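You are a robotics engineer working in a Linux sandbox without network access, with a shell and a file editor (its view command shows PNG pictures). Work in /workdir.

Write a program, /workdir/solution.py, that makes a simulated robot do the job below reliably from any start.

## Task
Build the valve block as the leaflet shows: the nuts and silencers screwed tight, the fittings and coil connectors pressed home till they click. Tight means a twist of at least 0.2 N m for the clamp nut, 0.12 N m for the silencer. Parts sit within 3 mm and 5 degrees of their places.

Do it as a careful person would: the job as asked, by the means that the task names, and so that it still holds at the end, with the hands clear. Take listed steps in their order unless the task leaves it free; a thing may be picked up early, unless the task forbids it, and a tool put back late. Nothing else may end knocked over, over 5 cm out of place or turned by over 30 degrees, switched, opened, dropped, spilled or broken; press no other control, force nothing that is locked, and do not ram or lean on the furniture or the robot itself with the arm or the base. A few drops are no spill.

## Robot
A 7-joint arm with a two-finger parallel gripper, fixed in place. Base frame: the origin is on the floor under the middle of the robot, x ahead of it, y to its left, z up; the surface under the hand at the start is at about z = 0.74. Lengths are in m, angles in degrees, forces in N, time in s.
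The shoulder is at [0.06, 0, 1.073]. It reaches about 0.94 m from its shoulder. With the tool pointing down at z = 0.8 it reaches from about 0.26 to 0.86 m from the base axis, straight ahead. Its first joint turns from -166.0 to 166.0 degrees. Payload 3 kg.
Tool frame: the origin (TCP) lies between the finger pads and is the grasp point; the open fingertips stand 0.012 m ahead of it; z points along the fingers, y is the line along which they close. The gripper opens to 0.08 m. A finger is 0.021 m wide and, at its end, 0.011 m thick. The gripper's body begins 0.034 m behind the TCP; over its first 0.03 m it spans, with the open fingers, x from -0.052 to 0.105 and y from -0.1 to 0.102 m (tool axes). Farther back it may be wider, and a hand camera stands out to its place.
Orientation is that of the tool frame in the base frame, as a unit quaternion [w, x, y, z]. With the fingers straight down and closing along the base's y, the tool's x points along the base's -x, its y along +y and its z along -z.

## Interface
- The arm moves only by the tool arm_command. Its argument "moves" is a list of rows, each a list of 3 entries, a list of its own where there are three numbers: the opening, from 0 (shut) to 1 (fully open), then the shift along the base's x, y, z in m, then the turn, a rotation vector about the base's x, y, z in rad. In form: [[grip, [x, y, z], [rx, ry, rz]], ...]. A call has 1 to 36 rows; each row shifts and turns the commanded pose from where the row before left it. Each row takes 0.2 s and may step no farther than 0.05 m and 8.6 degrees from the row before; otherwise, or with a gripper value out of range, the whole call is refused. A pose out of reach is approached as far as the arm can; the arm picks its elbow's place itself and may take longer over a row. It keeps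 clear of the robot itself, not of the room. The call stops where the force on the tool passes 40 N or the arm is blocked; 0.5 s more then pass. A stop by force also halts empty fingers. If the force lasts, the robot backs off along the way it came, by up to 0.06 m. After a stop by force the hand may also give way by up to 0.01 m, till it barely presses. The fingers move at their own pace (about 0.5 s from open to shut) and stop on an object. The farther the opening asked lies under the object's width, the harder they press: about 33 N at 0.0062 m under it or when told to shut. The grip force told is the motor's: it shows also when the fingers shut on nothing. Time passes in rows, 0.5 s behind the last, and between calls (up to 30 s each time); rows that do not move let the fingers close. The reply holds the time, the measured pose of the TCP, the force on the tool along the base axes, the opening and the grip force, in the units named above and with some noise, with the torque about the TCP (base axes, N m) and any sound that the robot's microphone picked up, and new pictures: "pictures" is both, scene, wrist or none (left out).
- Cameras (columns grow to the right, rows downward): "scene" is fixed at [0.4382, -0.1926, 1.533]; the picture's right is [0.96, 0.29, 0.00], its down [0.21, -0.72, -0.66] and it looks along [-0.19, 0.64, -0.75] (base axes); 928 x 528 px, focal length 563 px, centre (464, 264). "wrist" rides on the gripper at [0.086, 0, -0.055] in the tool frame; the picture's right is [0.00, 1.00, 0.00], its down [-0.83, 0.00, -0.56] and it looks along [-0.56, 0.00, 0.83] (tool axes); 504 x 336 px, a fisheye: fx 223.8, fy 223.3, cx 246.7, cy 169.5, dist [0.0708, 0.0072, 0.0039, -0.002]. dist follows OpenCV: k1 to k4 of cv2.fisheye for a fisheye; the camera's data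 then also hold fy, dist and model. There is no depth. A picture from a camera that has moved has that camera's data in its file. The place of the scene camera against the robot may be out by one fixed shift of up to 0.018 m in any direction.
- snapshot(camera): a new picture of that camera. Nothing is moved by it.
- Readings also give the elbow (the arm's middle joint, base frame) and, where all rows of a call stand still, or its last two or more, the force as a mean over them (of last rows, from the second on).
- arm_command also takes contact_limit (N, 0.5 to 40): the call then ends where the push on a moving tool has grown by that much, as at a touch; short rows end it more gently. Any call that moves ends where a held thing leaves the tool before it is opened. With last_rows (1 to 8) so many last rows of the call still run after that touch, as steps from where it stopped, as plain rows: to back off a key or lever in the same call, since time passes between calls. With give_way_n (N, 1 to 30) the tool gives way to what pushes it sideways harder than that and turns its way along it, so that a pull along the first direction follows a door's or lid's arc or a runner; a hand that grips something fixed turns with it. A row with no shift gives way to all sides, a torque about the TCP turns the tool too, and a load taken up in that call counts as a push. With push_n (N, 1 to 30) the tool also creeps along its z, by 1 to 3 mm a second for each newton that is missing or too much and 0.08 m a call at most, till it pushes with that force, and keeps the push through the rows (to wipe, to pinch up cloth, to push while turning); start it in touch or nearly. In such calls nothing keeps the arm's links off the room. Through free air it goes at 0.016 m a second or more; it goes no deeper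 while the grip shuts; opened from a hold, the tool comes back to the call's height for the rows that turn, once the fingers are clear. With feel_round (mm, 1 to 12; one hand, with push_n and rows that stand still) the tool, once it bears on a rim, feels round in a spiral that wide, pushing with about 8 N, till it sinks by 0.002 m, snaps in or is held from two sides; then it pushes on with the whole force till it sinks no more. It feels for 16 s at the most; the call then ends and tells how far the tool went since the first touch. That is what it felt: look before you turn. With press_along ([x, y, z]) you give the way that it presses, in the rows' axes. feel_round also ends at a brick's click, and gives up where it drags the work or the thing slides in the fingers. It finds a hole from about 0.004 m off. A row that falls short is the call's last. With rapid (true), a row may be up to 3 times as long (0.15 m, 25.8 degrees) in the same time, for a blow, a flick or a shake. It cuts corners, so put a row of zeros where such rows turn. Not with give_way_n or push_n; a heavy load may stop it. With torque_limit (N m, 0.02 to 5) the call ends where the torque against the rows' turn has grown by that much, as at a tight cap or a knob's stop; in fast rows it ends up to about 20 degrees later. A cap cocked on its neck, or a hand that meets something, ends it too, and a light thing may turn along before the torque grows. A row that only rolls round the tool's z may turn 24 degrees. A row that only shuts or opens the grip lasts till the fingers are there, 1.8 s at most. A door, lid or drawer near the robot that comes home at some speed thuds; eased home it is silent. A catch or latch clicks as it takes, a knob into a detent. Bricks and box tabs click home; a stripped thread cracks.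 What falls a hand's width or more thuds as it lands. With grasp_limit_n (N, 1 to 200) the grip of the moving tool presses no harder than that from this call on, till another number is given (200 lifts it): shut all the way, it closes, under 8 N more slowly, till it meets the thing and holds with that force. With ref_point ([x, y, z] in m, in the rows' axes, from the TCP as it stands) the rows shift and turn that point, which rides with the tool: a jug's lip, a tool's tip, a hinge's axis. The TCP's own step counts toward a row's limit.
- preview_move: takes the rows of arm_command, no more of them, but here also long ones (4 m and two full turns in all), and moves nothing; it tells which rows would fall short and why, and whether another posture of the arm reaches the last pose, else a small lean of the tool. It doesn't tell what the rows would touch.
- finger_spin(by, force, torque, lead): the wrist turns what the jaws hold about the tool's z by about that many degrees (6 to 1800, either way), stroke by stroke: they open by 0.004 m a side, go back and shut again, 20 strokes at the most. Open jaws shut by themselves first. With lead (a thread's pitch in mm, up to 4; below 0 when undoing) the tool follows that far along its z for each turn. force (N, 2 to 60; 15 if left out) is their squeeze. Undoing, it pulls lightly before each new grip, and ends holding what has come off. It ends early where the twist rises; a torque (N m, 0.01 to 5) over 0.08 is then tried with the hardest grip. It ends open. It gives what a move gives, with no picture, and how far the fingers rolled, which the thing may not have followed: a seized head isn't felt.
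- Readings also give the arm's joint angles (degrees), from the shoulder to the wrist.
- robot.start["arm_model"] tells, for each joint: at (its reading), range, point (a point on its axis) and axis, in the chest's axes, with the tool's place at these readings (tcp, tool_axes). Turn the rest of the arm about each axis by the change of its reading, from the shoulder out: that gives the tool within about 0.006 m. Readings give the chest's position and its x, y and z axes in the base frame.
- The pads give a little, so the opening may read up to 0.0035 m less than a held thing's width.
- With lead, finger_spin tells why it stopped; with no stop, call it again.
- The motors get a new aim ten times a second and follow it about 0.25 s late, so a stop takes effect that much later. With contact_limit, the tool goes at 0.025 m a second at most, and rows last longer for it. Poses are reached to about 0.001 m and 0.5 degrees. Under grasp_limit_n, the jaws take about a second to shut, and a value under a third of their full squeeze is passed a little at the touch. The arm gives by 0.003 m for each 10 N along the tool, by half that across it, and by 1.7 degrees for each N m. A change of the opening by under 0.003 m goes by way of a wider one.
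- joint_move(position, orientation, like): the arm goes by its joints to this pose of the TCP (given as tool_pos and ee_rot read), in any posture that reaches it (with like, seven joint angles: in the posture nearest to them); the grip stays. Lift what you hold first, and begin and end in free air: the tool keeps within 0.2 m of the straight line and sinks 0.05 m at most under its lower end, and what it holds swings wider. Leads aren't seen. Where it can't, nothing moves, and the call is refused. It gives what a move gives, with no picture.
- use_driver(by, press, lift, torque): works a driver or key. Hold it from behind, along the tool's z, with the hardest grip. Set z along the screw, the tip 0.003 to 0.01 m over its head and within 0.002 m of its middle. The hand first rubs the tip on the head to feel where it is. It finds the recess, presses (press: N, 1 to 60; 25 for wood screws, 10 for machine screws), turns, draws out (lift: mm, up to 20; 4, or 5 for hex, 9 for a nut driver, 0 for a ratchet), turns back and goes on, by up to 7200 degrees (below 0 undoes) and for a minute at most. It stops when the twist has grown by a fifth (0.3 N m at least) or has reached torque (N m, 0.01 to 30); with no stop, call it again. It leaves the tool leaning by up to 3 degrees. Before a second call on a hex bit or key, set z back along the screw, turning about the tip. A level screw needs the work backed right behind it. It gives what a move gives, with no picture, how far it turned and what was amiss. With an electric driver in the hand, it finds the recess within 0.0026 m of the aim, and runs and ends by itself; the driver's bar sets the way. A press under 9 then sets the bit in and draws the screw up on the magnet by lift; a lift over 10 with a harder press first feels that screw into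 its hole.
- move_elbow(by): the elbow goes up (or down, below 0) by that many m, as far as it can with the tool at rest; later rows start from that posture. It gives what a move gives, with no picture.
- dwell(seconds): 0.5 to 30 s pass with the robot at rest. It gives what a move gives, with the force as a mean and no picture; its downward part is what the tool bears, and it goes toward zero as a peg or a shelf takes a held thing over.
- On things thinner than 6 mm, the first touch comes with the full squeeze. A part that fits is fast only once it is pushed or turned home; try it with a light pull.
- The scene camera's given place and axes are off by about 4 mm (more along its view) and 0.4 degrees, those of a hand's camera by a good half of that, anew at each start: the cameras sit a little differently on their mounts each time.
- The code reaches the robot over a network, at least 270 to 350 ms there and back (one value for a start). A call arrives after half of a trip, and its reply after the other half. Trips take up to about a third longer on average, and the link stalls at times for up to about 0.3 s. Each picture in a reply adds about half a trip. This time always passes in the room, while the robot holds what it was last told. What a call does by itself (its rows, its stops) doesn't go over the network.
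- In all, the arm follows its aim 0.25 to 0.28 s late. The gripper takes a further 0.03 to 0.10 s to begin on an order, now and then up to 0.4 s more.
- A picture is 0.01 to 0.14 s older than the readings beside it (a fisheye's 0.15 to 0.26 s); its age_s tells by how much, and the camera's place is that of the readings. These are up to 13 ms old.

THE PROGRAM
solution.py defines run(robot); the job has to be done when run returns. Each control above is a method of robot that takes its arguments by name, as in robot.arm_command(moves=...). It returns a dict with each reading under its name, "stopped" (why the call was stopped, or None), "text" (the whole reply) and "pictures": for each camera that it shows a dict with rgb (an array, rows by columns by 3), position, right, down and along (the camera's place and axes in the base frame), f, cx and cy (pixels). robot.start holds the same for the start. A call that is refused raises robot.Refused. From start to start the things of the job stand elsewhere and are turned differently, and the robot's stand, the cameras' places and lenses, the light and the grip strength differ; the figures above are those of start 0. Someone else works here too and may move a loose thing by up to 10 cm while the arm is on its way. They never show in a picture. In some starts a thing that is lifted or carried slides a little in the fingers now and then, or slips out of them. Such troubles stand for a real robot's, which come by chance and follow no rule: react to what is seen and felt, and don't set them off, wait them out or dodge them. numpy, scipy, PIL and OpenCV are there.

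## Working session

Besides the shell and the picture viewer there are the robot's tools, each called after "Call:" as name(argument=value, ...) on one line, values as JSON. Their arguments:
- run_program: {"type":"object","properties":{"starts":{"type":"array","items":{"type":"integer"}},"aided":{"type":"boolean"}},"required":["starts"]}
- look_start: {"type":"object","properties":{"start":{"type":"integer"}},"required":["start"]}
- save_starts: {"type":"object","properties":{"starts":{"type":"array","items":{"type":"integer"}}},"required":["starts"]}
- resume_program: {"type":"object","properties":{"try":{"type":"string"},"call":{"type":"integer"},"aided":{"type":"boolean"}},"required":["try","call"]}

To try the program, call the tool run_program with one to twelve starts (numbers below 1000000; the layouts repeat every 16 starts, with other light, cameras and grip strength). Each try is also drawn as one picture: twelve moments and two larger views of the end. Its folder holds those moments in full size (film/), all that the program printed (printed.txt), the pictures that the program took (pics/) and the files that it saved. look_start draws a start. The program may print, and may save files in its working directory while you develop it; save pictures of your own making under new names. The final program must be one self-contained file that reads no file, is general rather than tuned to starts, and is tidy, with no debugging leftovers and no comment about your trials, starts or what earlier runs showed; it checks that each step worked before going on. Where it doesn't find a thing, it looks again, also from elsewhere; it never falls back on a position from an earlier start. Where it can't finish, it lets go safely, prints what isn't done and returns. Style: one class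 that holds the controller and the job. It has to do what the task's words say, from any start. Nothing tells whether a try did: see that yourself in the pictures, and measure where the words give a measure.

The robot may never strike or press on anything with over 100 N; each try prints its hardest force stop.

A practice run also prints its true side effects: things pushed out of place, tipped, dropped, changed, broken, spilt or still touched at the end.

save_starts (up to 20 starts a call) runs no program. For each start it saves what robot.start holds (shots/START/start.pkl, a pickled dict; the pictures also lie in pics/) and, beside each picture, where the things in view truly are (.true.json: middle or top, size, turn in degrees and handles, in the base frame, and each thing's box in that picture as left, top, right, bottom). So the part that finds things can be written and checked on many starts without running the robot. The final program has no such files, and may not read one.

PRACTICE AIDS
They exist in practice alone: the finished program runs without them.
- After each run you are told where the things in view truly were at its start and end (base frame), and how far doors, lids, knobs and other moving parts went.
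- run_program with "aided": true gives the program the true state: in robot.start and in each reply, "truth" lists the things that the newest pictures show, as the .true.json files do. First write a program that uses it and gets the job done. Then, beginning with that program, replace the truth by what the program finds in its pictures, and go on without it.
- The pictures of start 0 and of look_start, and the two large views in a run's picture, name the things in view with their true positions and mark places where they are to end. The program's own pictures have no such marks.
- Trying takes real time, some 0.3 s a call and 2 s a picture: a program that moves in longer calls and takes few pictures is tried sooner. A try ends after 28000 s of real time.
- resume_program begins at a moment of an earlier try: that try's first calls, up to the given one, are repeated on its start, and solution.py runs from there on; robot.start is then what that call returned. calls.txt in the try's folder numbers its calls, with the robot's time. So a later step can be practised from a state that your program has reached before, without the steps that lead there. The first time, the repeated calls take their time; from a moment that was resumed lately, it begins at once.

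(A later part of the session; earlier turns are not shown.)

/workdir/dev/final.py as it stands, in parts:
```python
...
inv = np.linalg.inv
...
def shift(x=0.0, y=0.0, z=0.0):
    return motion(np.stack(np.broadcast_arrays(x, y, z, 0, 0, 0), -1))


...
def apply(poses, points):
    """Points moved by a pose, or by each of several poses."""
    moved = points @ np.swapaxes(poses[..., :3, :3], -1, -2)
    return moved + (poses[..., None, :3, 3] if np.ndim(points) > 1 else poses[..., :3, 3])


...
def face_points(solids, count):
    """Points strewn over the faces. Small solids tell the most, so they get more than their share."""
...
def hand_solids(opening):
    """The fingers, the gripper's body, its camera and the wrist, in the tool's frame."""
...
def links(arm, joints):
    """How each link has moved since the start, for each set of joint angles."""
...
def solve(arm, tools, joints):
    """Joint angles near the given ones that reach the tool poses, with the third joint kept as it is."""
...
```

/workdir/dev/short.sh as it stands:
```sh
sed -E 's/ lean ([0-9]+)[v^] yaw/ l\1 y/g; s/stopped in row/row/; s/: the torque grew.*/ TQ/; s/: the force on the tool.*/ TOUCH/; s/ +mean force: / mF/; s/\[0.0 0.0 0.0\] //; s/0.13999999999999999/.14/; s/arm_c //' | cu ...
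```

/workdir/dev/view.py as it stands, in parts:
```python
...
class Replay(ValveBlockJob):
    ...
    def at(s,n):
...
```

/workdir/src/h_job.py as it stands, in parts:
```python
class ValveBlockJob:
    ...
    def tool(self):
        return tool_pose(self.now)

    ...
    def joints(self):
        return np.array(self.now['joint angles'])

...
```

```bash
cd /workdir/runs/020_start165; sed -n "176,277p" log.txt | sh ../../dev/short.sh 200 | cut -c1-175;  cd /workdir/dev; python3 view.py 020_start165 246 253 255 266
```

```text
 #92 196s 3x [-0.2 -0.1 0.2] r8 g0  -> [120.9 -29.4 52.7] l1 y -185.4 F[0.8 0.7 -2.3] Tz0.23 w23.2 g35  
 #93 197s 3x [0.1 0.1 -0.6] r8 g0  -> [121.0 -29.2 52.7] l1 y -192.9 F[-0.6 0.8 -0.6] Tz0.31 w23.3 g35  
 >let_go
  #94 199s 1x r0 g31  -> [120.9 -29.2 52.7] l1 y -193.5 F[0.0 -0.5 0.0] Tz0.01 w31.5 g0 mF[-0.03, -0.08, -0.59]
  #95 201s 5x [0.0 0.0 25.0] r0 g31  -> [121.1 -29.7 77.5] l1 y -193.5 F[-0.4 -0.9 0.7] Tz-0.05 w31.5 g0  
>choose
 >plan silencer [302.2 -19.7 16.2] l80 y 3.2
 <plan plan silencer cost 44.9 seats False w24/40 at [320.9 -18.6 19.9] l0 y -176.8 cpu 1.8
<choose plan silencer cost 44.9 seats False w24/40 at [320.9 -18.6 19.9] l0 y -176.8 cpu 1.8
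>move plan silencer cost 44.9 seats False w24/40 at [320.9 -18.6 19.9] l0 y -176.8
 >inspect silencer [302.2 -19.7 16.2] l80 y 3.2  40.400
  #96 204s 2x [0.0 0.0 37.4] r0 g31  -> [120.3 -30.4 114.3] l1 y -193.6 F[0.7 -0.2 -0.8] Tz0.02 w31.5 g0  
  #97 207s joint   -> [320.7 -18.8 114.7] l0 y -176.7 F[-0.3 0.0 -0.5] Tz0.03 w31.5 g0  
  #98 208s 1x [0.0 0.0 -15.0] r0 g40  -> [321.2 -18.5 100.3] l0 y -176.7 F[-0.4 0.3 0.2] Tz0.02 w40.4 g0  
  #99 look
    identify q0.66 seen1.26 [302.5 -20.1 12.2] l90 y 4.2
  #100 211s 1x [0.0 0.0 12.2] r0 g40  -> [321.1 -18.9 112.4] l0 y -176.7 F[-0.7 -0.4 0.4] Tz0.00 w40.4 g0  
  #101 214s joint   -> [325.5 -18.5 112.7] l0 y 85.2 F[-0.7 -0.1 -0.4] Tz-0.01 w40.4 g0  
  #102 look
  #103 221s joint   -> [325.2 -18.5 112.4] l0 y -94.9 F[-0.8 0.3 -0.1] Tz-0.01 w40.4 g0  
  #104 look
    identify q0.65 seen3.78 [302.5 -19.9 16.2] l80 y 4.1
 <inspect  silencer [302.5 -19.9 16.2] l80 y 4.1 cpu 3.1
 >plan silencer [302.5 -19.9 16.2] l80 y 4.1
 <plan plan silencer cost 44.9 seats False w24/40 at [321.1 -18.6 19.9] l0 y -175.9 cpu 1.7
 >pick plan silencer cost 44.9 seats False w24/40 at [321.1 -18.6 19.9] l0 y -175.9
  #105 227s joint   -> [321.3 -18.4 112.4] l0 y -175.9 F[0.1 -0.1 0.0] Tz0.00 w40.4 g0  
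  #106 228s 4x [0.0 0.0 -62.3] r0 g40  -> [321.1 -18.8 50.5] l0 y -175.8 F[-1.0 -0.2 -0.2] Tz0.00 w40.4 g0  
  #107 look
  >refit silencer [302.5 -19.9 16.2] l80 y 4.1 
     settle q0.70 seen1.48 moved [-0.5 0.3 0.0] [-0.0 -0.0 0.3]
  <refit True silencer [301.9 -20.0 16.2] l80 y 4.4 cpu 0.1
  #108 231s 2x [-0.4 0.4 -6.0] r0 g40  -> [320.1 -18.5 43.9] l0 y -175.8 F[-0.1 -0.1 0.6] Tz-0.02 w40.4 g0  
  #109 232s 5x [0.0 0.0 -24.0] r0 g40 conta=4.0 -> [320.4 -18.8 19.8] l0 y -175.8 F[0.4 -0.3 0.0] Tz0.00 w40.4 g0  
  #110 234s 1x r0 g0  -> [320.4 -19.0 19.9] l0 y -175.8 F[-0.5 0.0 0.1] Tz-0.01 w23.4 g35 mF[-0.19, -0.37, 0.33]
  #111 235s 3x [0.0 0.0 12.0] r0 g0 conta=10 -> [320.3 -19.1 31.7] l0 y -175.8 F[-0.1 -0.7 -1.0] Tz0.00 w23.4 g35  
   grasp [-18.6 0.0 3.7] [0.985 0.000 0.174]
 >park
  #112 244s 3x [0.0 0.0 48.1] r0 g0  -> [320.1 -19.3 79.7] l0 y -175.8 F[0.2 -0.2 -0.2] Tz0.02 w23.4 g35  
  #113 249s joint   -> [-250.3 128.8 80.4] l10 y -269.5 F[0.9 -0.1 -0.9] Tz-0.01 w23.4 g35  
  #114 250s 3x [0.0 0.0 -41.0] r0 g0  -> [-250.2 128.6 38.4] l10 y -269.3 F[0.5 -0.2 0.2] Tz0.01 w23.4 g35  
  #115 look
  >refit_held 
     settle q0.52 seen1.21 moved [-0.1 -0.2 0.2] [1.0 -0.1 0.3]
     settle q0.52 seen1.21 moved [-0.2 -0.4 0.4] [0.4 -0.6 0.0]
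    grasp [-18.3 -0.0 3.5] [0.982 -0.005 0.188]
  #116 253s 3x [0.1 0.3 -13.9] r1 g0 conta=3 -> [-249.9 128.8 25.2] l11 y -269.9 F[-0.7 -1.7 0.5] Tz0.00 w23.4 g36  
  #117 255s 8x [0.0 0.0 -9.0] r0 g0 conta=2 -> [-250.2 128.8 19.1] l11 y -269.9 F[-0.6 0.6 1.0] Tz-0.02 w23.4 g35 STOP row 8 TOUCH
  >let_go
   #118 256s 1x r0 g31  -> [-250.2 128.8 19.1] l11 y -269.9 F[-0.8 0.2 -0.5] Tz0.00 w31.4 g0 mF[0.19, 0.06, 0.24]
   #119 258s 5x [0.0 0.0 25.0] r0 g31  -> [-250.2 129.0 44.3] l11 y -269.9 F[0.6 1.0 0.8] Tz0.00 w31.4 g0  
<move  plan silencer cost 44.9 seats False w24/40 at [320.9 -18.6 19.9] l0 y -176.8 cpu 13.5
>choose
 >plan silencer [-250.2 146.2 12.2] l90 y -89.6
 <plan plan silencer cost 20.0 seats True w24/40 at [-250.0 118.1 17.9] l30 y -269.6 cpu 1.0
<choose plan silencer cost 20.0 seats True w24/40 at [-250.0 118.1 17.9] l30 y -269.6 cpu 1.0
>move plan silencer cost 20.0 seats True w24/40 at [-250.0 118.1 17.9] l30 y -269.6
 >inspect silencer [-250.2 146.2 12.2] l90 y -89.6  40.400
  #120 261s 3x [0.0 0.0 55.9] r0 g31  -> [-249.9 128.7 99.0] l11 y -269.9 F[0.7 -0.5 -0.1] Tz-0.01 w31.4 g0  
  #121 264s joint   -> [-250.0 117.7 99.9] l30 y -269.8 F[0.2 0.5 -0.2] Tz-0.01 w31.4 g0  
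  #122 265s 1x r0 g40  -> [-249.9 117.8 100.0] l30 y -269.5 F[0.3 0.6 -0.1] Tz0.00 w40.5 g0 mF[0.04, 0.24, 0.06]
  #123 look
    identify q0.68 seen1.39 [-255.5 141.5 12.2] l90 y -85.3
  #124 268s 1x [0.0 0.0 12.2] r0 g40  -> [-248.7 118.0 112.3] l30 y -269.5 F[0.3 0.2 -0.2] Tz0.00 w40.5 g0  
  #125 272s joint   -> [-249.6 122.9 111.7] l0 y -194.9 F[-0.5 0.2 -0.7] Tz0.02 w40.5 g0  
  #126 look
  #127 277s joint   -> [-250.1 123.3 112.6] l0 y 25.3 F[0.0 -0.6 0.2] Tz0.00 w40.5 g0  
  #128 look
    identify q0.64 seen3.62 [-255.9 142.8 16.2] l80 y -84.7
 <inspect  silencer [-255.9 142.8 16.2] l80 y -84.7 cpu 2.9
 >plan silencer [-255.9 142.8 16.2] l80 y -84.7
 <plan plan silencer cost 44.9 seats False w24/40 at [-254.2 124.1 19.9] l0 y -264.7 cpu 1.0
 >pick plan silencer cost 44.9 seats False w24/40 at [-254.2 124.1 19.9] l0 y -264.7
  #129 282s joint   -> [-254.2 124.1 112.4] l0 y -264.7 F[0.3 -0.2 -0.5] Tz-0.01 w40.5 g0  
  #130 284s 4x [0.0 0.0 -62.3] r0 g40  -> [-254.0 124.1 50.2] l0 y -264.7 F[-0.3 -1.0 0.3] Tz0.00 w40.5 g0  
  #131 look
  >refit silencer [-255.9 142.8 16.2] l80 y -84.7 
     settle q0.63 seen1.48 moved [-0.4 -0.2 0.0] [-0.0 0.0 -0.2]
  <refit True silencer [-256.1 142.3 16.2] l80 y -85.0 cpu 0.1
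  #132 286s 2x [-0.5 -0.2 -6.0] r0 g40  -> [-254.2 123.8 43.6] l0 y -264.7 F[-0.3 -0.2 0.3] Tz-0.01 w40.5 g0  
  #133 288s 5x [0.0 0.0 -24.0] r0 g40 conta=4.0 -> [-254.2 124.2 19.9] l0 y -264.7 F[0.6 -0.1 -0.8] Tz0.02 w40.5 g0  
  #134 290s 1x r0 g0  -> [-254.2 124.2 20.0] l0 y -264.7 F[0.5 0.1 1.2] Tz-0.01 w23.2 g35 mF[0.1, -0.1, -0.16]
  #135 291s 3x [0.0 0.0 12.0] r0 g0 conta=10 -> [-254.3 123.9 31.2] l0 y -264.7 F[0.3 0.1 -0.8] Tz0.02 w23.2 g35  
   grasp [-18.3 -0.0 3.8] [0.985 0.000 0.174]
 >park
  #136 300s 1x [0.0 0.0 7.1] r0 g0  -> [-254.2 123.8 38.0] l0 y -264.7 F[0.1 0.1 -0.8] Tz-0.03 w23.2 g35  
  #137 301s joint   -> [-250.6 128.5 39.5] l10 y -269.4 F[0.3 0.0 -1.0] Tz0.00 w23.2 g35  
  #138 look
  >refit_held 
     settle q0.52 seen1.22 moved [-0.4 -0.6 0.5] [0.1 -0.1 -0.5]
     settle q0.53 seen1.21 moved [-0.1 0.1 0.1] [-2.5 -2.9 0.3]
    grasp [-17.5 -0.1 3.4] [0.984 0.008 0.177]
  #139 304s 3x [0.5 0.5 -14.4] r0 g0 conta=3 -> [-249.7 129.8 24.9] l10 y -269.4 F[-0.4 -0.2 -0.9] Tz-0.01 w23.2 g35  
  #140 306s 8x [0.0 0.0 -9.0] r0 g0 conta=2 -> [-249.9 129.6 18.9] l10 y -269.4 F[0.5 -0.2 1.5] Tz0.04 w23.2 g35 STOP row 7 TOUCH
  >let_go
   #141 307s 1x r0 g31  -> [-249.9 129.7 18.9] l10 y -269.4 F[0.2 -0.2 0.0] Tz-0.01 w31.2 g0 mF[0.11, -0.2, 0.11]
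   #142 309s 5x [0.0 0.0 25.0] r0 g31  -> [-250.2 129.6 43.9] l10 y -269.4 F[0.3 -0.5 0.1] Tz-0.02 w31.2 g0  
<move  plan silencer cost 20.0 seats True w24/40 at [-250.0 118.1 17.9] l30 y -269.6 cpu 12.6
>choose
 >plan silencer [-250.2 146.2 12.2] l90 y -89.6
 <plan plan silencer cost 20.0 seats True w24/40 at [-250.0 118.1 17.9] l30 y -269.6 cpu 1.3
<choose plan silencer cost 20.0 seats True w24/40 at [-250.0 118.1 17.9] l30 y -269.6 cpu 1.3
```

View /workdir/pics/s.png

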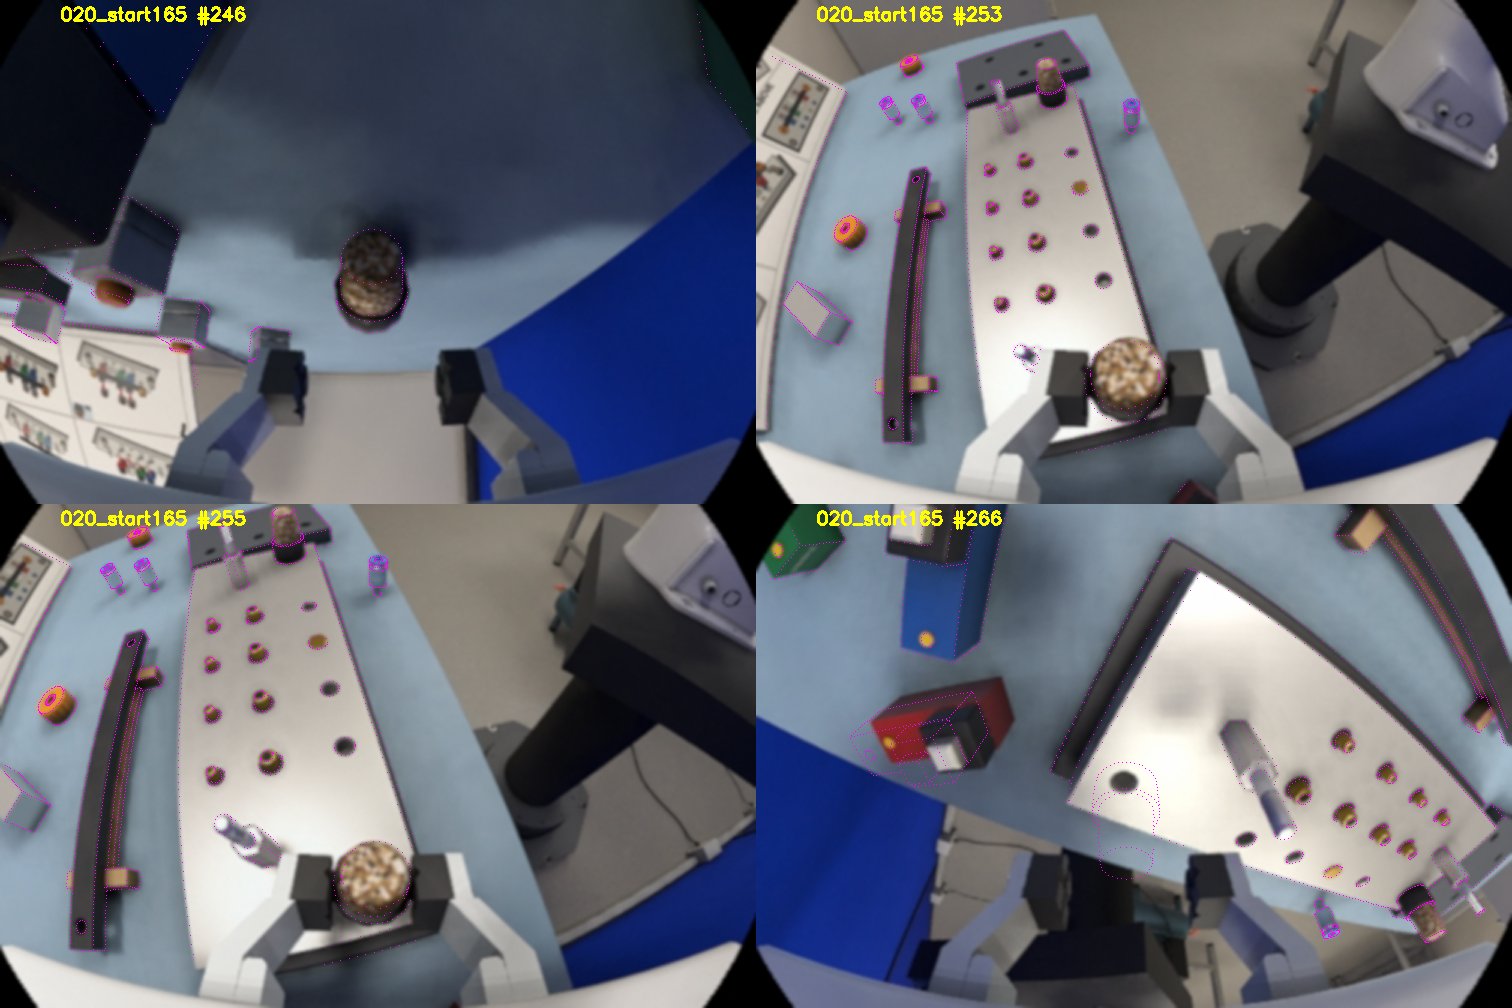

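```bash
cd /workdir/runs/020_start165; ls; sed -n 255,260p calls.txt | cut -c1-400; grep -a '#258' log.txt | cut -c1-600; grep -a 'red valve' log.txt | head -3; ls film | head -20
```

```text
calls.txt
film
film.png
log.txt
looks.pkl
pics
printed.txt
solution.py
start.pkl
255 555.9 s snapshot
256 558.8 s arm_command
257 560.9 s arm_command
258 575.5 s arm_command
259 577.5 s arm_command
260 578.6 s arm_command
   #258 576s arm_c 6x [0.0 0.0 0.0] r0 g0 push_=4 feel_=3 -> [-129.0 -29.3 57.3] lean 62v yaw -197.7 F[-0.7 0.7 0.0] Tz-0.01 w23.5 g34 STOP stopped in row 6: it sank and bears again, or mean force: [-0.29, -0.33, 3.57] | the tool went since the first touch: [-0.0036, 0.0001, -0.0062]
     red valve [-212.7 -60.2 0.1] lean 0^ yaw -55.6 [143 535 763]
    red valve [-201.7 -48.3 0.1] lean 0^ yaw -55.6 [159 537 763]
    red valve [-201.6 -48.2 0.1] lean 0^ yaw -55.4 [159 537 763]
00_0s.png
01_51s.png
02_110s.png
03_177s.png
04_283s.png
05_399s.png
06_642s.png
07_880s.png
08_1114s.png
09_1409s.png
10_1654s.png
11_2036s.png
```

```bash
cd /workdir/runs/020_start172; n=$(grep -n 'MISHAP' log.txt | sed -n 2p | cut -d: -f1); grep -n '>move\|>screw\|MISHAP' log.txt | head -8| sh ../../dev/short.sh 150; sed -n "$((n-32)),$((n+22))p" log.txt | sh ../../dev/short.sh 190
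```

```text
80:>move plan silencer cost 0.6 seats True w24/40 at [223.6 135.0 26.0] l0 y -234.1
92:  MISHAP the silencer is not where it was
160:>move plan silencer cost 0.9 seats True w24/40 at [-38.5 -93.3 26.0] l0 y -245.0
208:>screw seat silencer 121
260:>move plan silencer cost 43.3 seats False w24/40 at [320.4 125.0 19.9] l0 y -187.2
307:>move plan silencer cost 16.8 seats True w24/40 at [254.2 152.2 17.9] l30 y -179.7
353:>move plan silencer cost 16.8 seats True w24/40 at [254.2 152.2 17.9] l30 y -179.7
399:>move plan silencer cost 16.8 seats True w24/40 at [254.2 152.2 17.9] l30 y -179.7
  #208 482s 1x [0.0 0.0 12.2] r0 g40  -> [254.0 151.4 111.5] l30 y -179.7 F[0.0 0.1 -0.1] Tz0.02 w40.7 g0  
  #209 485s joint   -> [249.6 152.6 112.1] l0 y -234.7 F[0.0 -0.3 0.3] Tz0.02 w40.7 g0  
  #210 look
  #211 490s joint   -> [248.7 152.2 112.0] l0 y -114.7 F[-0.1 -0.1 0.1] Tz-0.02 w40.7 g0  
  #212 look
    identify q0.67 seen3.85 [225.6 152.0 12.2] l90 y 0.2
 <inspect  silencer [225.6 152.0 12.2] l90 y 0.2 cpu 3.1
 >plan silencer [225.6 152.0 12.2] l90 y 0.2
 <plan plan silencer cost 16.8 seats True w24/40 at [253.7 152.1 17.9] l30 y -179.8 cpu 1.1
 >pick plan silencer cost 16.8 seats True w24/40 at [253.7 152.1 17.9] l30 y -179.8
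  #213 495s joint   -> [253.6 152.4 112.2] l30 y -180.1 F[0.5 -0.9 -0.6] Tz0.00 w40.7 g0  
  #214 497s 5x [0.0 0.0 -64.3] r0 g40  -> [254.5 152.8 46.9] l30 y -179.8 F[0.5 0.7 -0.2] Tz-0.01 w40.7 g0  
  #215 look
  >refit silencer [225.6 152.0 12.2] l90 y 0.2 
     settle q0.73 seen1.19 moved [-1.2 0.8 0.0] [0.0 0.0 -0.0]
  <refit True silencer [224.2 151.7 12.2] l90 y 0.2 cpu 0.1
  #216 499s 2x [-1.2 0.8 -6.0] r0 g40  -> [252.2 151.6 41.0] l30 y -179.8 F[0.2 0.4 0.5] Tz-0.01 w40.7 g0  
  #217 501s 5x [0.0 0.0 -24.0] r0 g40 conta=4.0 -> [252.4 151.8 16.9] l30 y -179.8 F[0.3 0.6 0.4] Tz0.03 w40.7 g0  
  #218 502s 1x r0 g0  -> [252.5 151.7 16.8] l30 y -179.8 F[-0.8 -0.2 0.1] Tz0.04 w23.3 g22 mF[0.08, 0.05, -0.18]
  #219 504s 3x [0.0 0.0 12.0] r0 g0 conta=10 -> [251.8 152.1 29.7] l30 y -179.9 F[0.2 0.1 0.0] Tz0.01 w23.3 g22  
   grasp [-22.2 0.0 18.1] [0.866 -0.000 -0.500]
 >insert
  #220 506s 6x [0.0 0.0 120.1] r0 g0  -> [251.5 152.6 149.4] l30 y -179.8 F[0.2 0.3 -0.4] Tz0.00 w23.3 g22  
  #221 511s joint   -> [-125.6 -29.2 150.3] l60 y -180.0 F[-0.3 -0.3 0.1] Tz0.03 w23.3 g22  
  #222 512s 2x [0.0 0.0 -26.7] r0 g0  -> [-125.9 -29.5 122.5] l60 y -179.9 F[0.3 -0.6 -0.7] Tz-0.02 w23.3 g22  
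  #223 look
  >refit_manifold 
  >refit_held 
     settle q0.64 seen0.81 moved [-0.5 0.9 -0.5] [2.1 1.3 0.4]
     settle q0.66 seen0.99 moved [-1.0 1.5 -2.1] [3.1 2.2 1.5]
    grasp [-23.1 -0.3 17.6] [0.886 0.009 -0.464]
  #224 516s 7x [0.1 -0.3 -49.7] r2 g0  -> [-113.0 -28.0 88.3] l62 y -180.4 F[-0.2 0.0 0.3] Tz0.02 w23.3 g22 STOP row 7: the arm was blocked; the co the wrist leant on something, up to 17 N
  MISHAP row 7: the arm was blocked; the commanded pose is now the measured one
<move  plan silencer cost 16.8 seats True w24/40 at [253.6 152.5 17.9] l30 y -179.6 cpu 6.2
#225 518s 4x [0.0 0.0 20.0] r0 g0  -> [-112.9 -28.0 108.1] l62 y -180.4 F[0.2 0.0 -0.3] Tz-0.01 w23.3 g22  
#226 520s 5x [0.0 0.0 106.7] r0 g0  -> [-112.6 -28.6 214.6] l62 y -180.3 F[0.6 -0.1 -0.2] Tz0.00 w23.3 g22  
#227 523s joint   -> [13.8 11.8 215.2] l0 y 73.8 F[0.3 0.5 0.0] Tz0.03 w23.3 g22  
#228 look
#229 526s joint   -> [-201.3 -3.9 215.0] l0 y 81.0 F[-0.8 0.4 -0.8] Tz-0.01 w23.3 g22  
#230 look
#231 529s joint   -> [-131.5 127.6 214.4] l0 y -251.5 F[0.2 -0.6 0.0] Tz-0.02 w23.3 g22  
#232 look
#233 532s joint   -> [178.3 137.6 215.7] l0 y 60.5 F[0.6 -0.1 -0.6] Tz0.00 w23.3 g22  
#234 look
#235 536s joint   -> [193.1 15.9 214.9] l0 y 78.6 F[0.2 1.2 -0.4] Tz0.03 w23.3 g22  
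#236 look
>survey 
 >refit manifold l0 y 0.0 
    settle q0.84 seen3.21 moved [-0.7 0.2 -0.0] [0.0 0.0 -0.0]
 <refit True manifold [-0.0 0.0 0.0] l0 y 0.0 cpu 1.0
   identify q0.86 seen2.89 [244.9 27.1 0.0] l0 y -179.6
   identify q0.78 seen3.17 [4.4 117.7 6.6] l3 y 14.9
   identify q0.71 seen2.25 [25.3 144.4 -0.0] l0 y 2.1
   identify q0.70 seen1.94 [-289.1 145.7 0.1] l0 y -203.2
   identify q0.67 seen2.75 [-148.6 100.7 0.1] l0 y -176.5
```

```bash
cd /workdir/runs/020_start172; ls film; grep -a 'blocked\|leant' log.txt | grep -a '#' | sh ../../dev/short.sh 400 | cut -c1-260; cd /workdir/dev; python3 - <<'E'
from view import *
j=Replay('020_start172'); j.at(223)
M=inv(j.manifold.pose)
print('table',(M@j.table.pose)[:2,3],j.table.width,len(j.table.walls),'shoulder',apply(M,j.arm.pivots[0]))
for n in (223,):
    j.at(n); print(j.joints); mv=links(j.arm,j.joints[None])[0]
    for k in range(7): print(k,apply(M,apply(mv[k],j.arm.pivots[k])).round(), (M[:3,:3]@mv[k][:3,:3]@j.arm.axes[k]).round(2))
    T=shift(z=-35)@j.tool; q,_=solve(j.arm,T[None],j.joints); print(q); mv=links(j.arm,q)[0]
    for k in range(7): print(k,apply(M,apply(mv[k],j.arm.pivots[k])).round(), (M[:3,:3]@mv[k][:3,:3]@j.arm.axes[k]).round(2))
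for t in j.things: print(t.name,(M@t.pose)[:3,3].round())
E
```

```text
00_0s.png
01_27s.png
02_53s.png
03_109s.png
04_161s.png
05_202s.png
06_256s.png
07_321s.png
08_408s.png
09_565s.png
10_725s.png
11_903s.png
  #224 516s 7x [0.1 -0.3 -49.7] r2 g0  -> [-113.0 -28.0 88.3] l62 y -180.4 F[-0.2 0.0 0.3] Tz0.02 w23.3 g22 STOP row 7: the arm was blocked; the co the wrist leant on something, up to 17 N
 #237 564s joint   -> [-123.8 -28.3 216.5] l62 y -180.3 F[0.8 0.2 -0.4] Tz-0.04 w23.3 g22  the wrist leant on something, up to 17 N
 #238 566s 6x [0.0 0.0 -91.4] r0 g0  -> [-124.1 -27.9 210.8] l62 y -180.4 F[0.5 -1.2 -0.4] Tz0.06 w23.3 g23 STOP row 2: the arm was blocked; the co the wrist leant on something, up to 22 N
#239 567s 4x [0.0 0.0 20.0] r0 g0  -> [-124.5 -27.3 231.2] l62 y -180.3 F[-0.5 -1.0 -1.1] Tz-0.03 w23.3 g22  the wrist leant on something, up to 13 N
#240 570s joint   -> [-13.9 -6.7 231.2] l0 y -253.0 F[0.3 0.7 0.0] Tz-0.04 w23.3 g22  the wrist leant on something, up to 11 N
 #251 609s joint   -> [-123.9 -28.1 215.7] l62 y -180.2 F[-0.6 0.4 -0.7] Tz0.03 w23.3 g22 STOP the arm was blocked (hand on something outsid the wrist leant on something, up to 13 N
#252 611s 4x [0.0 0.0 20.0] r0 g0  -> [-124.4 -28.5 235.9] l62 y -180.2 F[0.2 -0.3 0.3] Tz0.00 w23.3 g22  the wrist leant on something, up to 15 N
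 #264 647s joint   -> [-124.5 -28.9 214.5] l62 y -180.5 F[-0.4 -0.5 0.4] Tz0.00 w23.3 g22 STOP the arm was blocked (hand on something outsid the wrist leant on something, up to 21 N
#265 649s 4x [0.0 0.0 20.0] r0 g0  -> [-124.9 -29.2 235.0] l62 y -180.3 F[-0.6 0.4 -0.5] Tz0.02 w23.3 g22  the wrist leant on something, up to 12 N
#266 652s joint   -> [24.0 20.6 234.3] l0 y 73.8 F[0.5 -0.1 -0.1] Tz0.01 w23.3 g22  the wrist leant on something, up to 8 N
 #277 686s joint   -> [-123.9 -28.5 216.7] l62 y -180.2 F[-0.2 0.3 -0.1] Tz-0.03 w23.3 g22  the wrist leant on something, up to 19 N
 #278 687s 6x [0.0 0.0 -91.4] r0 g0  -> [-123.8 -27.7 211.4] l62 y -180.1 F[0.2 -0.8 -0.1] Tz-0.01 w23.3 g22 STOP row 2: the arm was blocked; the co the wrist leant on something, up to 26 N
#279 689s 4x [0.0 0.0 20.0] r0 g0  -> [-124.0 -28.1 232.1] l62 y -180.2 F[-0.3 0.4 0.3] Tz-0.06 w23.3 g22  the wrist leant on something, up to 18 N
#280 692s joint   -> [-17.2 5.8 231.4] l0 y 73.4 F[-0.2 -0.2 -0.6] Tz0.00 w23.3 g22  the wrist leant on something, up to 10 N
 #291 725s joint   -> [-123.7 -27.5 217.1] l62 y -180.2 F[-0.8 0.7 -0.2] Tz-0.02 w23.3 g22  the wrist leant on something, up to 24 N
 #292 726s 6x [0.0 0.0 -91.4] r0 g0  -> [-123.8 -27.4 211.0] l62 y -180.4 F[-0.4 0.0 0.1] Tz-0.01 w23.3 g22 STOP row 2: the arm was blocked; the co the wrist leant on something, up to 28 N
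#293 728s 4x [0.0 0.0 20.0] r0 g0  -> [-123.8 -26.1 230.6] l62 y -180.4 F[0.4 -0.3 -0.7] Tz0.00 w23.3 g22  the wrist leant on something, up to 17 N
#294 731s joint   -> [-12.9 13.9 231.4] l0 y 79.8 F[0.1 -0.5 -0.2] Tz0.00 w23.3 g22  the wrist leant on something, up to 21 N
 #305 761s joint   -> [-124.3 -28.5 215.4] l62 y -180.5 F[-0.2 -0.2 -0.4] Tz-0.04 w23.3 g22 STOP the arm was blocked (hand on something outsid the wrist leant on something, up to 10 N
#306 762s 4x [0.0 0.0 20.0] r0 g0  -> [-124.5 -28.1 235.2] l62 y -180.5 F[-0.8 0.6 -0.3] Tz0.02 w23.3 g22  the wrist leant on something, up to 8 N
#307 765s joint   -> [26.3 -11.2 235.2] l0 y -262.8 F[-0.4 -0.3 -0.6] Tz0.00 w23.3 g22  the wrist leant on something, up to 6 N
 #318 796s joint   -> [-123.3 -28.3 216.0] l62 y -180.3 F[-0.2 0.0 -0.4] Tz0.04 w23.3 g22 STOP the arm was blocked (hand on something outsid the wrist leant on something, up to 14 N
#319 798s 4x [0.0 0.0 20.0] r0 g0  -> [-123.1 -28.2 234.8] l63 y -180.2 F[-0.1 -0.4 -0.7] Tz-0.01 w23.3 g22  the wrist leant on something, up to 16 N
#320 801s joint   -> [-27.5 13.4 235.8] l0 y 77.4 F[-0.8 0.2 0.3] Tz-0.01 w23.3 g22  the wrist leant on something, up to 19 N
 #331 832s joint   -> [-124.4 -29.2 216.1] l62 y -180.2 F[-0.6 0.0 0.0] Tz-0.01 w23.3 g22 STOP the arm was blocked (hand on something outsid the wrist leant on something, up to 21 N
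#332 833s 4x [0.0 0.0 20.0] r0 g0  -> [-124.3 -29.0 235.2] l62 y -180.2 F[0.1 -0.2 0.1] Tz0.03 w23.3 g22  the wrist leant on something, up to 16 N
#333 837s joint   -> [32.4 -2.9 235.9] l0 y 88.4 F[-0.5 0.2 0.5] Tz0.00 w23.3 g22  the wrist leant on something, up to 11 N
 #344 872s joint   -> [-124.0 -28.3 216.9] l62 y -180.4 F[0.5 0.1 -0.8] Tz0.01 w23.3 g22  the wrist leant on something, up to 26 N
 #345 873s 6x [0.0 0.0 -91.4] r0 g0  -> [-124.1 -28.4 208.8] l62 y -180.6 F[0.4 -0.5 0.4] Tz0.03 w23.3 g22 STOP row 2: the arm was blocked; the co the wrist leant on something, up to 26 N
 #346 889s joint   -> [254.8 153.0 209.1] l28 y -179.2 F[0.2 -0.5 -0.9] Tz0.00 w23.3 g22  the wrist leant on something, up to 6 N
table [   0.7586059  -114.25214463] 694.7395571188223 2 shoulder [ 159.63605422 -446.84636095  333.00244248]
[ 92.   37.7   1.1 101.8 -35.8  92.8 -25.3]
0 [ 160. -447.  333.] [-0.  0.  1.]
1 [ 160. -447.  333.] [-0.68 -0.73  0.  ]
2 [  18. -316.  583.] [-0.45  0.41  0.79]
3 [ -31. -273.  533.] [-0.67 -0.75  0.01]
4 [-266.  -67.  294.] [-0.49  0.43 -0.76]
5 [-266.  -67.  294.] [-0.21 -0.9  -0.37]
6 [-212.  -29.  172.] [ 0.87 -0.   -0.5 ]
[[ 91.82494222  41.65613907   1.1        100.78741767 -36.02674632
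   90.24684094 -23.66940089]]
0 [ 160. -447.  333.] [-0.  0.  1.]
1 [ 160. -447.  333.] [-0.68 -0.73  0.  ]
2 [   6. -304.  569.] [-0.49  0.45  0.75]
3 [ -40. -263.  514.] [-0.67 -0.74  0.01]
4 [-265.  -65.  260.] [-0.46  0.4  -0.79]
5 [-265.  -65.  260.] [-0.2  -0.92 -0.35]
6 [-212.  -30.  137.] [ 0.87  0.   -0.5 ]
leaflet [ 65. 285.   1.]
manifold [0. 0. 0.]
holder [245.  27.   0.]
clamp bar [  5. 117.   6.]
rest [ 25. 144.  -0.]
red valve [-289.  146.    0.]
green valve [-148.  100.    0.]
blue valve [-205.   26.    0.]
nut [146. 141.   0.]
nut [286. -84.   0.]
silencer [121. -29.  24.]
silencer [-121.  -29.   94.]
connector [-187.  206.    0.]
connector [-219.  142.    0.]
connector [-233.  197.    0.]
fitting [112. 202.  -0.]
fitting [-117.  210.   -0.]
fitting [253. 232.  -0.]
blanking block [-293.   67.    0.]
```

View /workdir/runs/020_start172/film.png

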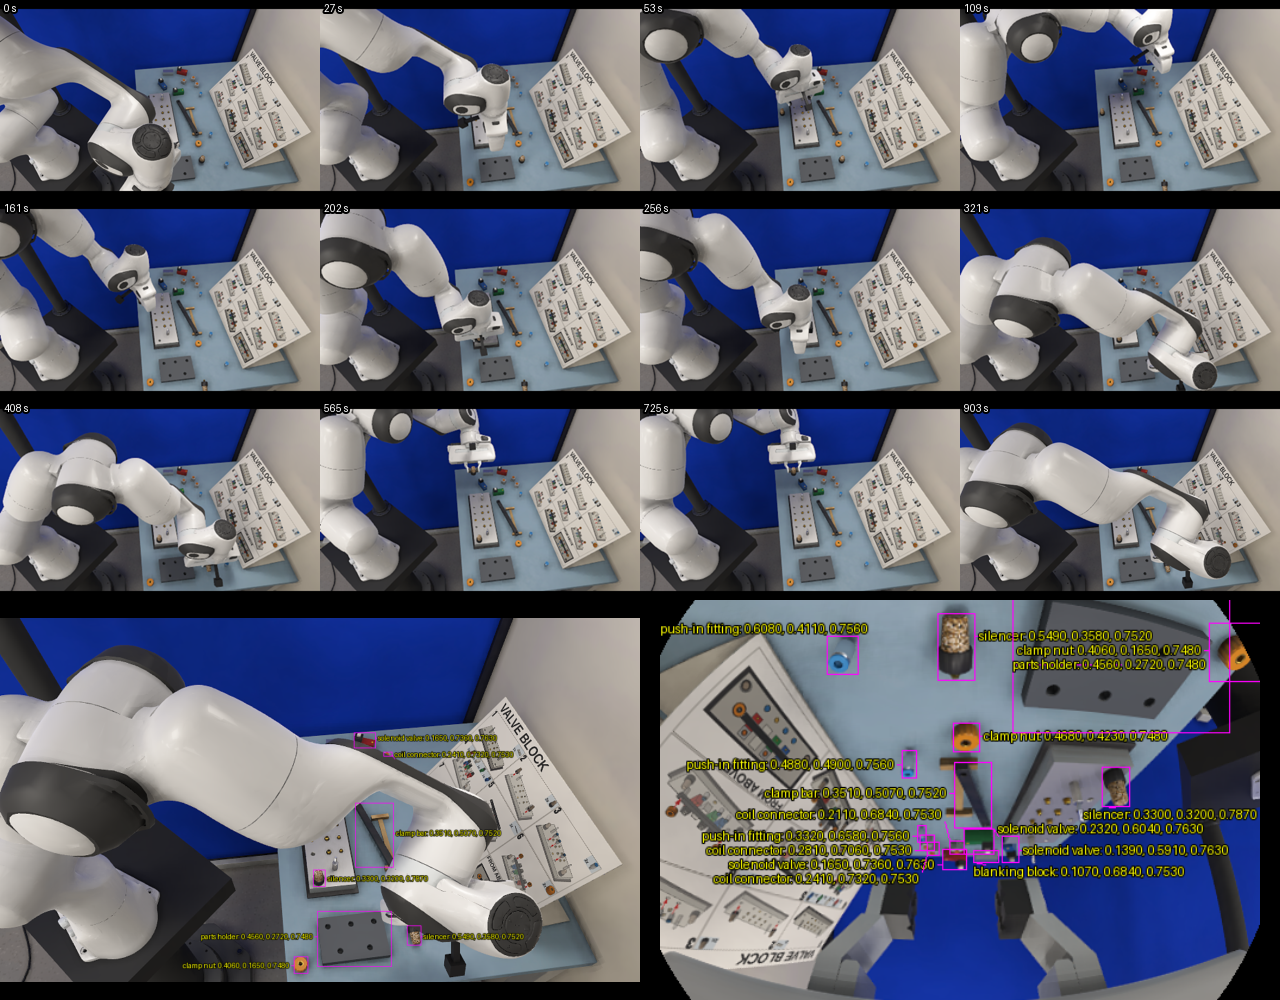

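```bash
cd /workdir/runs/020_start170; n=$(grep -n 'MISHAP' log.txt | sed -n 1p | cut -d: -f1); sed -n "$((n-8)),$((n+1))p" log.txt | sh ../../dev/short.sh 190;  sed -n "$n,\$p" log.txt | grep -a '>move\|MISHAP\|^    blue\|<inspect' | sh ../../dev/short.sh 150 | head -24
```

```text
  #333 641s 5x [0.0 0.0 -24.0] r0 g72 conta=4.0 -> [-246.2 213.3 21.9] l10 y 75.5 F[0.5 0.1 0.2] Tz0.00 w71.8 g0  
  #334 643s 1x r0 g0  -> [-246.2 213.3 22.0] l10 y 75.5 F[-0.4 -0.3 -0.4] Tz0.01 w55.7 g26 mF[0.04, 0.04, -0.03]
  #335 645s 3x [0.0 0.0 12.0] r0 g0 conta=10 -> [-246.7 212.3 33.0] l10 y 75.5 F[-0.1 0.3 -1.4] Tz0.02 w55.7 g26  
   grasp [2.8 0.0 21.7] [-0.174 0.000 -0.985]
 >park
  #336 648s 2x [0.0 0.0 46.0] r0 g0  -> [-245.3 212.1 79.5] l10 y 75.5 F[0.6 -0.5 -0.8] Tz0.00 w55.7 g26  
  #337 650s joint   -> [-159.6 133.5 80.8] l10 y 75.5 F[0.3 -0.1 -1.8] Tz0.01 w55.7 g26  
  #338 654s joint   -> [-277.5 -24.7 79.9] l10 y -179.9 F[0.1 -0.7 -0.5] Tz0.02 w0.1 g20 STOP the held thing left the tool; the commanded p 
  MISHAP the blue valve slipped out of the fingers
<move  plan blue valve cost 20.6 seats False w56/72 at [-245.6 212.9 22.0] l10 y 75.4 cpu 5.8
  MISHAP the blue valve slipped out of the fingers
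    blue valve [-281.6 6.2 11.0] l90 y -206.6 [206 652 751]
>move plan blue valve cost 44.8 seats False w56/72 at [-293.9 12.4 17.9] l10 y -206.6
 <inspect  blue valve [-281.5 6.1 11.0] l90 y -206.8 cpu 3.8
>move plan blue valve cost 43.1 seats False w56/72 at [-271.6 -21.4 18.0] l0 y -149.8
 <inspect  blue valve [-258.6 -13.7 11.0] l90 y -149.3 cpu 2.9
>move plan blue valve cost 43.1 seats False w56/72 at [-271.6 -21.4 18.0] l0 y -149.8
 <inspect  blue valve [-258.3 -14.1 11.0] l90 y -149.5 cpu 2.9
>move plan blue valve cost 43.1 seats False w56/72 at [-271.6 -21.4 18.0] l0 y -149.8
 <inspect  blue valve [-258.7 -13.6 11.0] l90 y -149.6 cpu 2.9
>move plan blue valve cost 43.1 seats False w56/72 at [-271.6 -21.4 18.0] l0 y -149.8
 <inspect  blue valve [-259.1 -13.1 11.0] l90 y -149.8 cpu 2.9
>move plan blue valve cost 43.1 seats False w56/72 at [-271.6 -21.4 18.0] l0 y -149.8
 <inspect  blue valve [-258.1 -13.5 11.0] l90 y -149.8 cpu 3.0
>move plan blue valve cost 43.1 seats False w56/72 at [-271.6 -21.4 18.0] l0 y -149.8
 <inspect  blue valve [-258.7 -13.6 11.0] l90 y -149.5 cpu 2.5
>move plan blue valve cost 43.1 seats False w56/72 at [-271.6 -21.4 18.0] l0 y -149.8
 <inspect  blue valve [-258.3 -13.4 11.0] l90 y -149.7 cpu 2.3
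>move plan blue valve cost 43.1 seats False w56/72 at [-271.6 -21.4 18.0] l0 y -149.8
 <inspect  blue valve [-258.1 -14.3 11.0] l90 y -149.8 cpu 2.3
>move plan blue valve cost 43.1 seats False w56/72 at [-271.6 -21.4 18.0] l0 y -149.8
 <inspect  blue valve [-259.1 -13.5 11.0] l90 y -149.4 cpu 3.3
>move plan blue valve cost 43.1 seats False w56/72 at [-271.6 -21.4 18.0] l0 y -149.8
 <inspect  blue valve [-258.7 -14.8 11.0] l90 y -149.9 cpu 3.3
```

```bash
cd /workdir/runs/020_start174; n=$(grep -n 'MISHAP' log.txt | sed -n 1p | cut -d: -f1); sed -n "$((n-22)),$((n+1))p" log.txt | sh ../../dev/short.sh 190;  sed -n "$n,\$p" log.txt | grep -a '>move\|MISHAP\|^    clamp\|<inspect\|grasp' | sh ../../dev/short.sh 150 | head -14; cd ../020_start173; for n in $(grep -n 'MISHAP' log.txt | cut -d: -f1); do sed -n "$((n-9)),$((n))p" log.txt | sh ../../dev/short.sh 190; echo; done
```

```text
 >plan red valve [-115.8 227.8 0.1] l0 y -38.6
 <plan plan red valve cost 5.5 seats True w21/37 at [-105.0 241.3 43.1] l0 y 51.4 cpu 0.6
<choose plan red valve cost 5.5 seats True w21/37 at [-105.0 241.3 43.1] l0 y 51.4 cpu 0.6
>move plan red valve cost 5.5 seats True w21/37 at [-105.0 241.3 43.1] l0 y 51.4
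 >inspect red valve [-115.8 227.8 0.1] l0 y -38.6  36.800
  #300 544s 2x [0.0 0.0 36.6] r0 g63  -> [20.0 14.6 114.5] l0 y -180.2 F[0.5 -0.5 0.1] Tz0.02 w62.5 g0  
  #301 548s joint   -> [-105.1 241.8 114.4] l0 y 51.5 F[0.3 0.9 -0.2] Tz0.02 w62.5 g0  
  #302 550s 1x [0.0 0.0 -11.9] r0 g37  -> [-105.4 240.2 103.6] l0 y 51.7 F[0.3 -1.2 -0.2] Tz0.01 w36.8 g0  
  #303 look
    identify q0.76 seen1.15 [-115.7 228.2 0.1] l0 y -39.8
 <inspect  red valve [-115.7 228.2 0.1] l0 y -39.8 cpu 0.9
 >plan red valve [-115.7 228.2 0.1] l0 y -39.8
 <plan plan red valve cost 4.7 seats True w21/37 at [-100.8 238.3 43.1] l0 y -219.8 cpu 0.5
 >pick plan red valve cost 4.7 seats True w21/37 at [-100.8 238.3 43.1] l0 y -219.8
  #304 555s joint   -> [-101.0 238.2 102.7] l0 y -219.7 F[0.9 0.0 -0.5] Tz0.00 w36.8 g0  
  #305 556s 2x [0.0 0.0 -30.0] r0 g37  -> [-100.8 238.5 73.3] l0 y -219.9 F[-0.1 0.7 -0.1] Tz0.01 w36.8 g0  
  #306 look
  >refit red valve [-115.7 228.2 0.1] l0 y -39.8 
     settle q0.81 seen1.51 moved [0.2 -0.1 -0.0] [0.0 -0.0 0.1]
  <refit True red valve [-115.5 228.2 0.1] l0 y -39.7 cpu 0.1
  #307 558s 2x [0.2 -0.1 -6.0] r0 g37  -> [-100.8 239.5 67.4] l0 y -220.0 F[-0.8 -1.5 1.7] Tz-0.08 w36.8 g0  
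  #308 560s 5x [0.0 0.0 -24.0] r0 g37 conta=4.0 -> [-101.4 239.9 59.0] l1 y -220.0 F[-0.2 -0.5 0.3] Tz-0.03 w36.8 g0 STOP row 4 TOUCH
  MISHAP the hand met something
<move  plan red valve cost 5.5 seats True w21/37 at [-105.0 241.3 43.1] l0 y 51.4 cpu 2.0
  MISHAP the hand met something
    clamp bar [48.0 111.5 11.7] l0 y 6.5 [483 437 757]
>move plan red valve cost 5.0 seats True w21/37 at [-105.0 240.6 43.1] l0 y 51.0
 <inspect  red valve [-116.0 228.1 0.1] l0 y -39.8 cpu 1.1
   grasp [16.4 -0.0 43.4] [-0.000 -0.000 -1.000]
    grasp [15.6 -0.0 43.8] [0.000 -0.001 -1.000]
    grasp [16.1 0.1 43.2] [-0.016 -0.001 -1.000]
>move plan clamp bar cost 31.9 seats False w16/32 at [97.9 117.0 29.2] l30 y 6.5
 <inspect  clamp bar [47.7 111.6 11.9] l0 y 6.4 cpu 4.5
   grasp [35.3 0.0 39.1] [0.500 0.000 -0.866]
  MISHAP no place to set the clamp bar down
    clamp bar [70.4 -4.8 176.1] l30 y -250.0 [415 336 920]
  MISHAP no place to set the clamp bar down
    clamp bar [239.6 38.6 176.4] l30 y -253.8 [565 247 921]
  <refit True blue valve [-230.0 251.6 0.1] l0 y 84.0 cpu 0.1
  #306 593s 2x [0.2 -0.2 -6.0] r0 g72  -> [-230.5 247.1 44.2] l40 y -96.0 F[0.2 0.3 -0.5] Tz0.03 w72.0 g0  
  #307 595s 5x [0.0 0.0 -24.0] r0 g72 conta=4.0 -> [-230.3 246.4 22.4] l40 y -95.9 F[-0.4 -0.8 1.1] Tz-0.01 w72.0 g0 STOP row 5 TOUCH
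  #308 597s 1x r0 g0  -> [-231.0 247.0 22.3] l40 y -96.0 F[0.1 0.5 0.2] Tz0.01 w55.7 g32 mF[0.02, -0.19, 0.4]
  #309 598s 3x [0.0 0.0 12.0] r0 g0 conta=10 -> [-229.8 247.2 34.2] l40 y -96.1 F[-0.1 -0.2 -1.6] Tz0.01 w55.7 g33  
   grasp [-10.7 -0.0 20.0] [0.643 0.000 -0.766]
 >park
  #310 602s 4x [0.0 0.0 80.6] r0 g0  -> [-230.0 247.8 115.4] l40 y -96.0 F[-0.2 -0.5 -1.3] Tz-0.04 w55.7 g32  
  #311 602s joint   -> [-230.0 247.8 115.4] l40 y -96.0 F[-0.2 -0.5 -1.3] Tz-0.04 w55.7 g32  
  MISHAP joint_move was refused: it found no way there; nothing moved

 >pick plan connector cost 2.1 seats True w22/38 at [-189.5 26.4 19.1] l0 y -165.2
  #556 1096s joint   -> [-189.4 25.9 100.0] l0 y -165.2 F[-0.3 0.1 -0.4] Tz-0.01 w37.4 g0  
  #557 1098s 4x [0.0 0.0 -50.9] r0 g38  -> [-189.4 26.5 49.4] l0 y -165.2 F[-0.3 0.2 -0.7] Tz-0.01 w37.4 g0  
  #558 look
  >refit connector [-189.5 26.4 0.1] l0 y 14.8 
     settle q0.72 seen1.31 moved [-0.5 0.2 -0.0] [0.0 0.0 0.2]
  <refit True connector [-189.9 26.2 0.1] l0 y 15.0 cpu 0.1
  #559 1100s 2x [-0.5 0.2 -6.0] r0 g38  -> [-189.6 26.2 43.4] l0 y -165.2 F[0.2 0.6 -0.3] Tz0.00 w37.4 g0  
  #560 1102s 5x [0.0 0.0 -24.0] r0 g38 conta=4.0 -> [-189.4 26.0 22.8] l0 y -165.2 F[0.5 -0.3 0.4] Tz0.01 w37.4 g0 STOP row 5 TOUCH
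  MISHAP the hand met something
```

```bash
cd /workdir/dev; cat > w1.py <<'E'
from view import *
def gaps(run,n,pos,lean_yaw=None):
    j=Replay(run); j.at(max(k for k in j.looks if k<=n)); M=j.manifold.pose
    T=j.tool.copy(); T[:3,3]=apply(M,np.array(pos))
    print(run,n,'w',round(j.opening))
    hs=hand_solids(round(j.opening)); out=[]
    for t in j.things:
        if t is j.held: continue
        P=np.r_[t.shape.edges.points,face_points(t.shape.solids,6000).points]; P=apply(inv(T)@t.pose,P)
        for k,b in enumerate(hs):
            d=(P@b.planes[:,:3].T+b.planes[:,3]).max(1); a=d.argmin()
            if d[a]<16: out.append((round(d[a],1),t.name,k,P[a].round().tolist()))
    for o in sorted(out)[:7]: print('   ',o)
gaps('020_start174',308,[-101.4,239.9,59.0])
gaps('020_start174',307,[-100.8,239.5,67.4])
gaps('020_start173',560,[-189.4,26.0,22.8])
gaps('020_start173',307,[-230.3,246.4,22.4])
gaps('020_start165',256,[-126.3,-27.2,64.1])
gaps('020_start165',258,[-129,-29.3,57.3])
E
python3 w1.py; grep -a -h 'conta=4.0.*TOUCH' ../runs/020*/log.txt | wc -l; ls ../shots/0 ../runs/020_start172/film; ls ../pics | head -50
```

```text
020_start174 308 w 37
    (np.float64(7.2), 'red valve', 2, [-13.0, 11.0, 19.0])
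    (np.float64(8.9), 'leaflet', 4, [-26.0, -110.0, -25.0])
    (np.float64(8.9), 'red valve', 0, [7.0, -10.0, 20.0])
020_start174 307 w 37
    (np.float64(12.4), 'red valve', 2, [-9.0, 6.0, 22.0])
    (np.float64(12.8), 'leaflet', 4, [-28.0, -114.0, -22.0])
    (np.float64(14.6), 'red valve', 0, [1.0, -4.0, 25.0])
020_start173 560 w 37
    (np.float64(6.6), 'connector', 1, [5.0, -11.0, 3.0])
    (np.float64(7.2), 'connector', 3, [1.0, 10.0, 3.0])
    (np.float64(7.3), 'connector', 0, [10.0, -11.0, 1.0])
    (np.float64(8.1), 'connector', 2, [-11.0, 10.0, 20.0])
    (np.float64(10.8), 'nut', 5, [84.0, 26.0, -46.0])
    (np.float64(13.4), 'connector', 5, [121.0, 28.0, -70.0])
    (np.float64(13.5), 'clamp bar', 5, [77.0, 28.0, -44.0])
020_start173 307 w 72
    (np.float64(6.7), 'blue valve', 1, [-8.0, -29.0, 3.0])
    (np.float64(7.5), 'blue valve', 0, [-2.0, -29.0, -6.0])
    (np.float64(7.6), 'blue valve', 3, [10.0, 28.0, 3.0])
    (np.float64(8.5), 'blue valve', 2, [5.0, 28.0, 20.0])
    (np.float64(13.0), 'connector', 7, [-66.0, -34.0, -55.0])
    (np.float64(13.2), 'connector', 4, [-33.0, 53.0, -26.0])
    (np.float64(15.2), 'blue valve', 4, [15.0, -14.0, -18.0])
020_start165 256 w 24
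    (np.float64(6.1), 'red valve', 7, [-53.0, 27.0, -44.0])
    (np.float64(9.9), 'blue valve', 7, [-63.0, -30.0, -74.0])
    (np.float64(11.5), 'manifold', 1, [21.0, -44.0, 7.0])
    (np.float64(13.0), 'manifold', 0, [-23.0, -22.0, 25.0])
    (np.float64(13.1), 'manifold', 2, [-24.0, 1.0, 25.0])
020_start165 258 w 24
    (np.float64(4.0), 'red valve', 7, [-47.0, 25.0, -46.0])
    (np.float64(7.1), 'blue valve', 7, [-60.0, -28.0, -70.0])
    (np.float64(8.1), 'manifold', 0, [-19.0, -7.0, 20.0])
    (np.float64(8.8), 'manifold', 2, [-18.0, 11.0, 21.0])
    (np.float64(12.3), 'red valve', 4, [-37.0, 39.0, -42.0])
    (np.float64(13.5), 'manifold', 1, [23.0, -48.0, 9.0])
    (np.float64(14.2), 'manifold', 3, [-25.0, 7.0, 9.0])
0
../runs/020_start172/film:
00_0s.png
01_27s.png
02_53s.png
03_109s.png
04_161s.png
05_202s.png
06_256s.png
07_321s.png
08_408s.png
09_565s.png
10_725s.png
11_903s.png

../shots/0:
pics
start.pkl
s.png
s1.png
scenes0.png
scenes1.png
scenes2.png
scenes3.png
wrists.png
z.png
z2.png
```

```bash
cd /workdir; python3 - <<'E'
import cv2,numpy as np,glob
a=cv2.imread('runs/020_start172/film/09_565s.png'); print(a.shape)
b=cv2.imread('runs/020_start172/film/03_109s.png'); c=cv2.imread('runs/020_start172/film/04_161s.png'); d=cv2.imread('runs/020_start172/film/05_202s.png')
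f=lambda im,x,y: cv2.resize(im[y:y+200,x:x+240],None,fx=3,fy=3,interpolation=cv2.INTER_CUBIC)
cv2.imwrite('pics/s.png',np.vstack([np.hstack([f(a,320,20),f(b,460,20)]),np.hstack([f(c,280,120),f(d,340,220)])]))
E
```

```text
(400, 640, 3)Traceback (most recent call last):
  File "<stdin>", line 5, in <module>
    return _nx.concatenate(arrs, 1, dtype=dtype, casting=casting)
           ~~~~~~~~~~~~~~~^^^^^^^^^^^^^^^^^^^^^^^^^^^^^^^^^^^^^^^
ValueError: all the input array dimensions except for the concatenation axis must match exactly, but along dimension 0, the array at index 0 has size 600 and the array at index 1 has size 540
```

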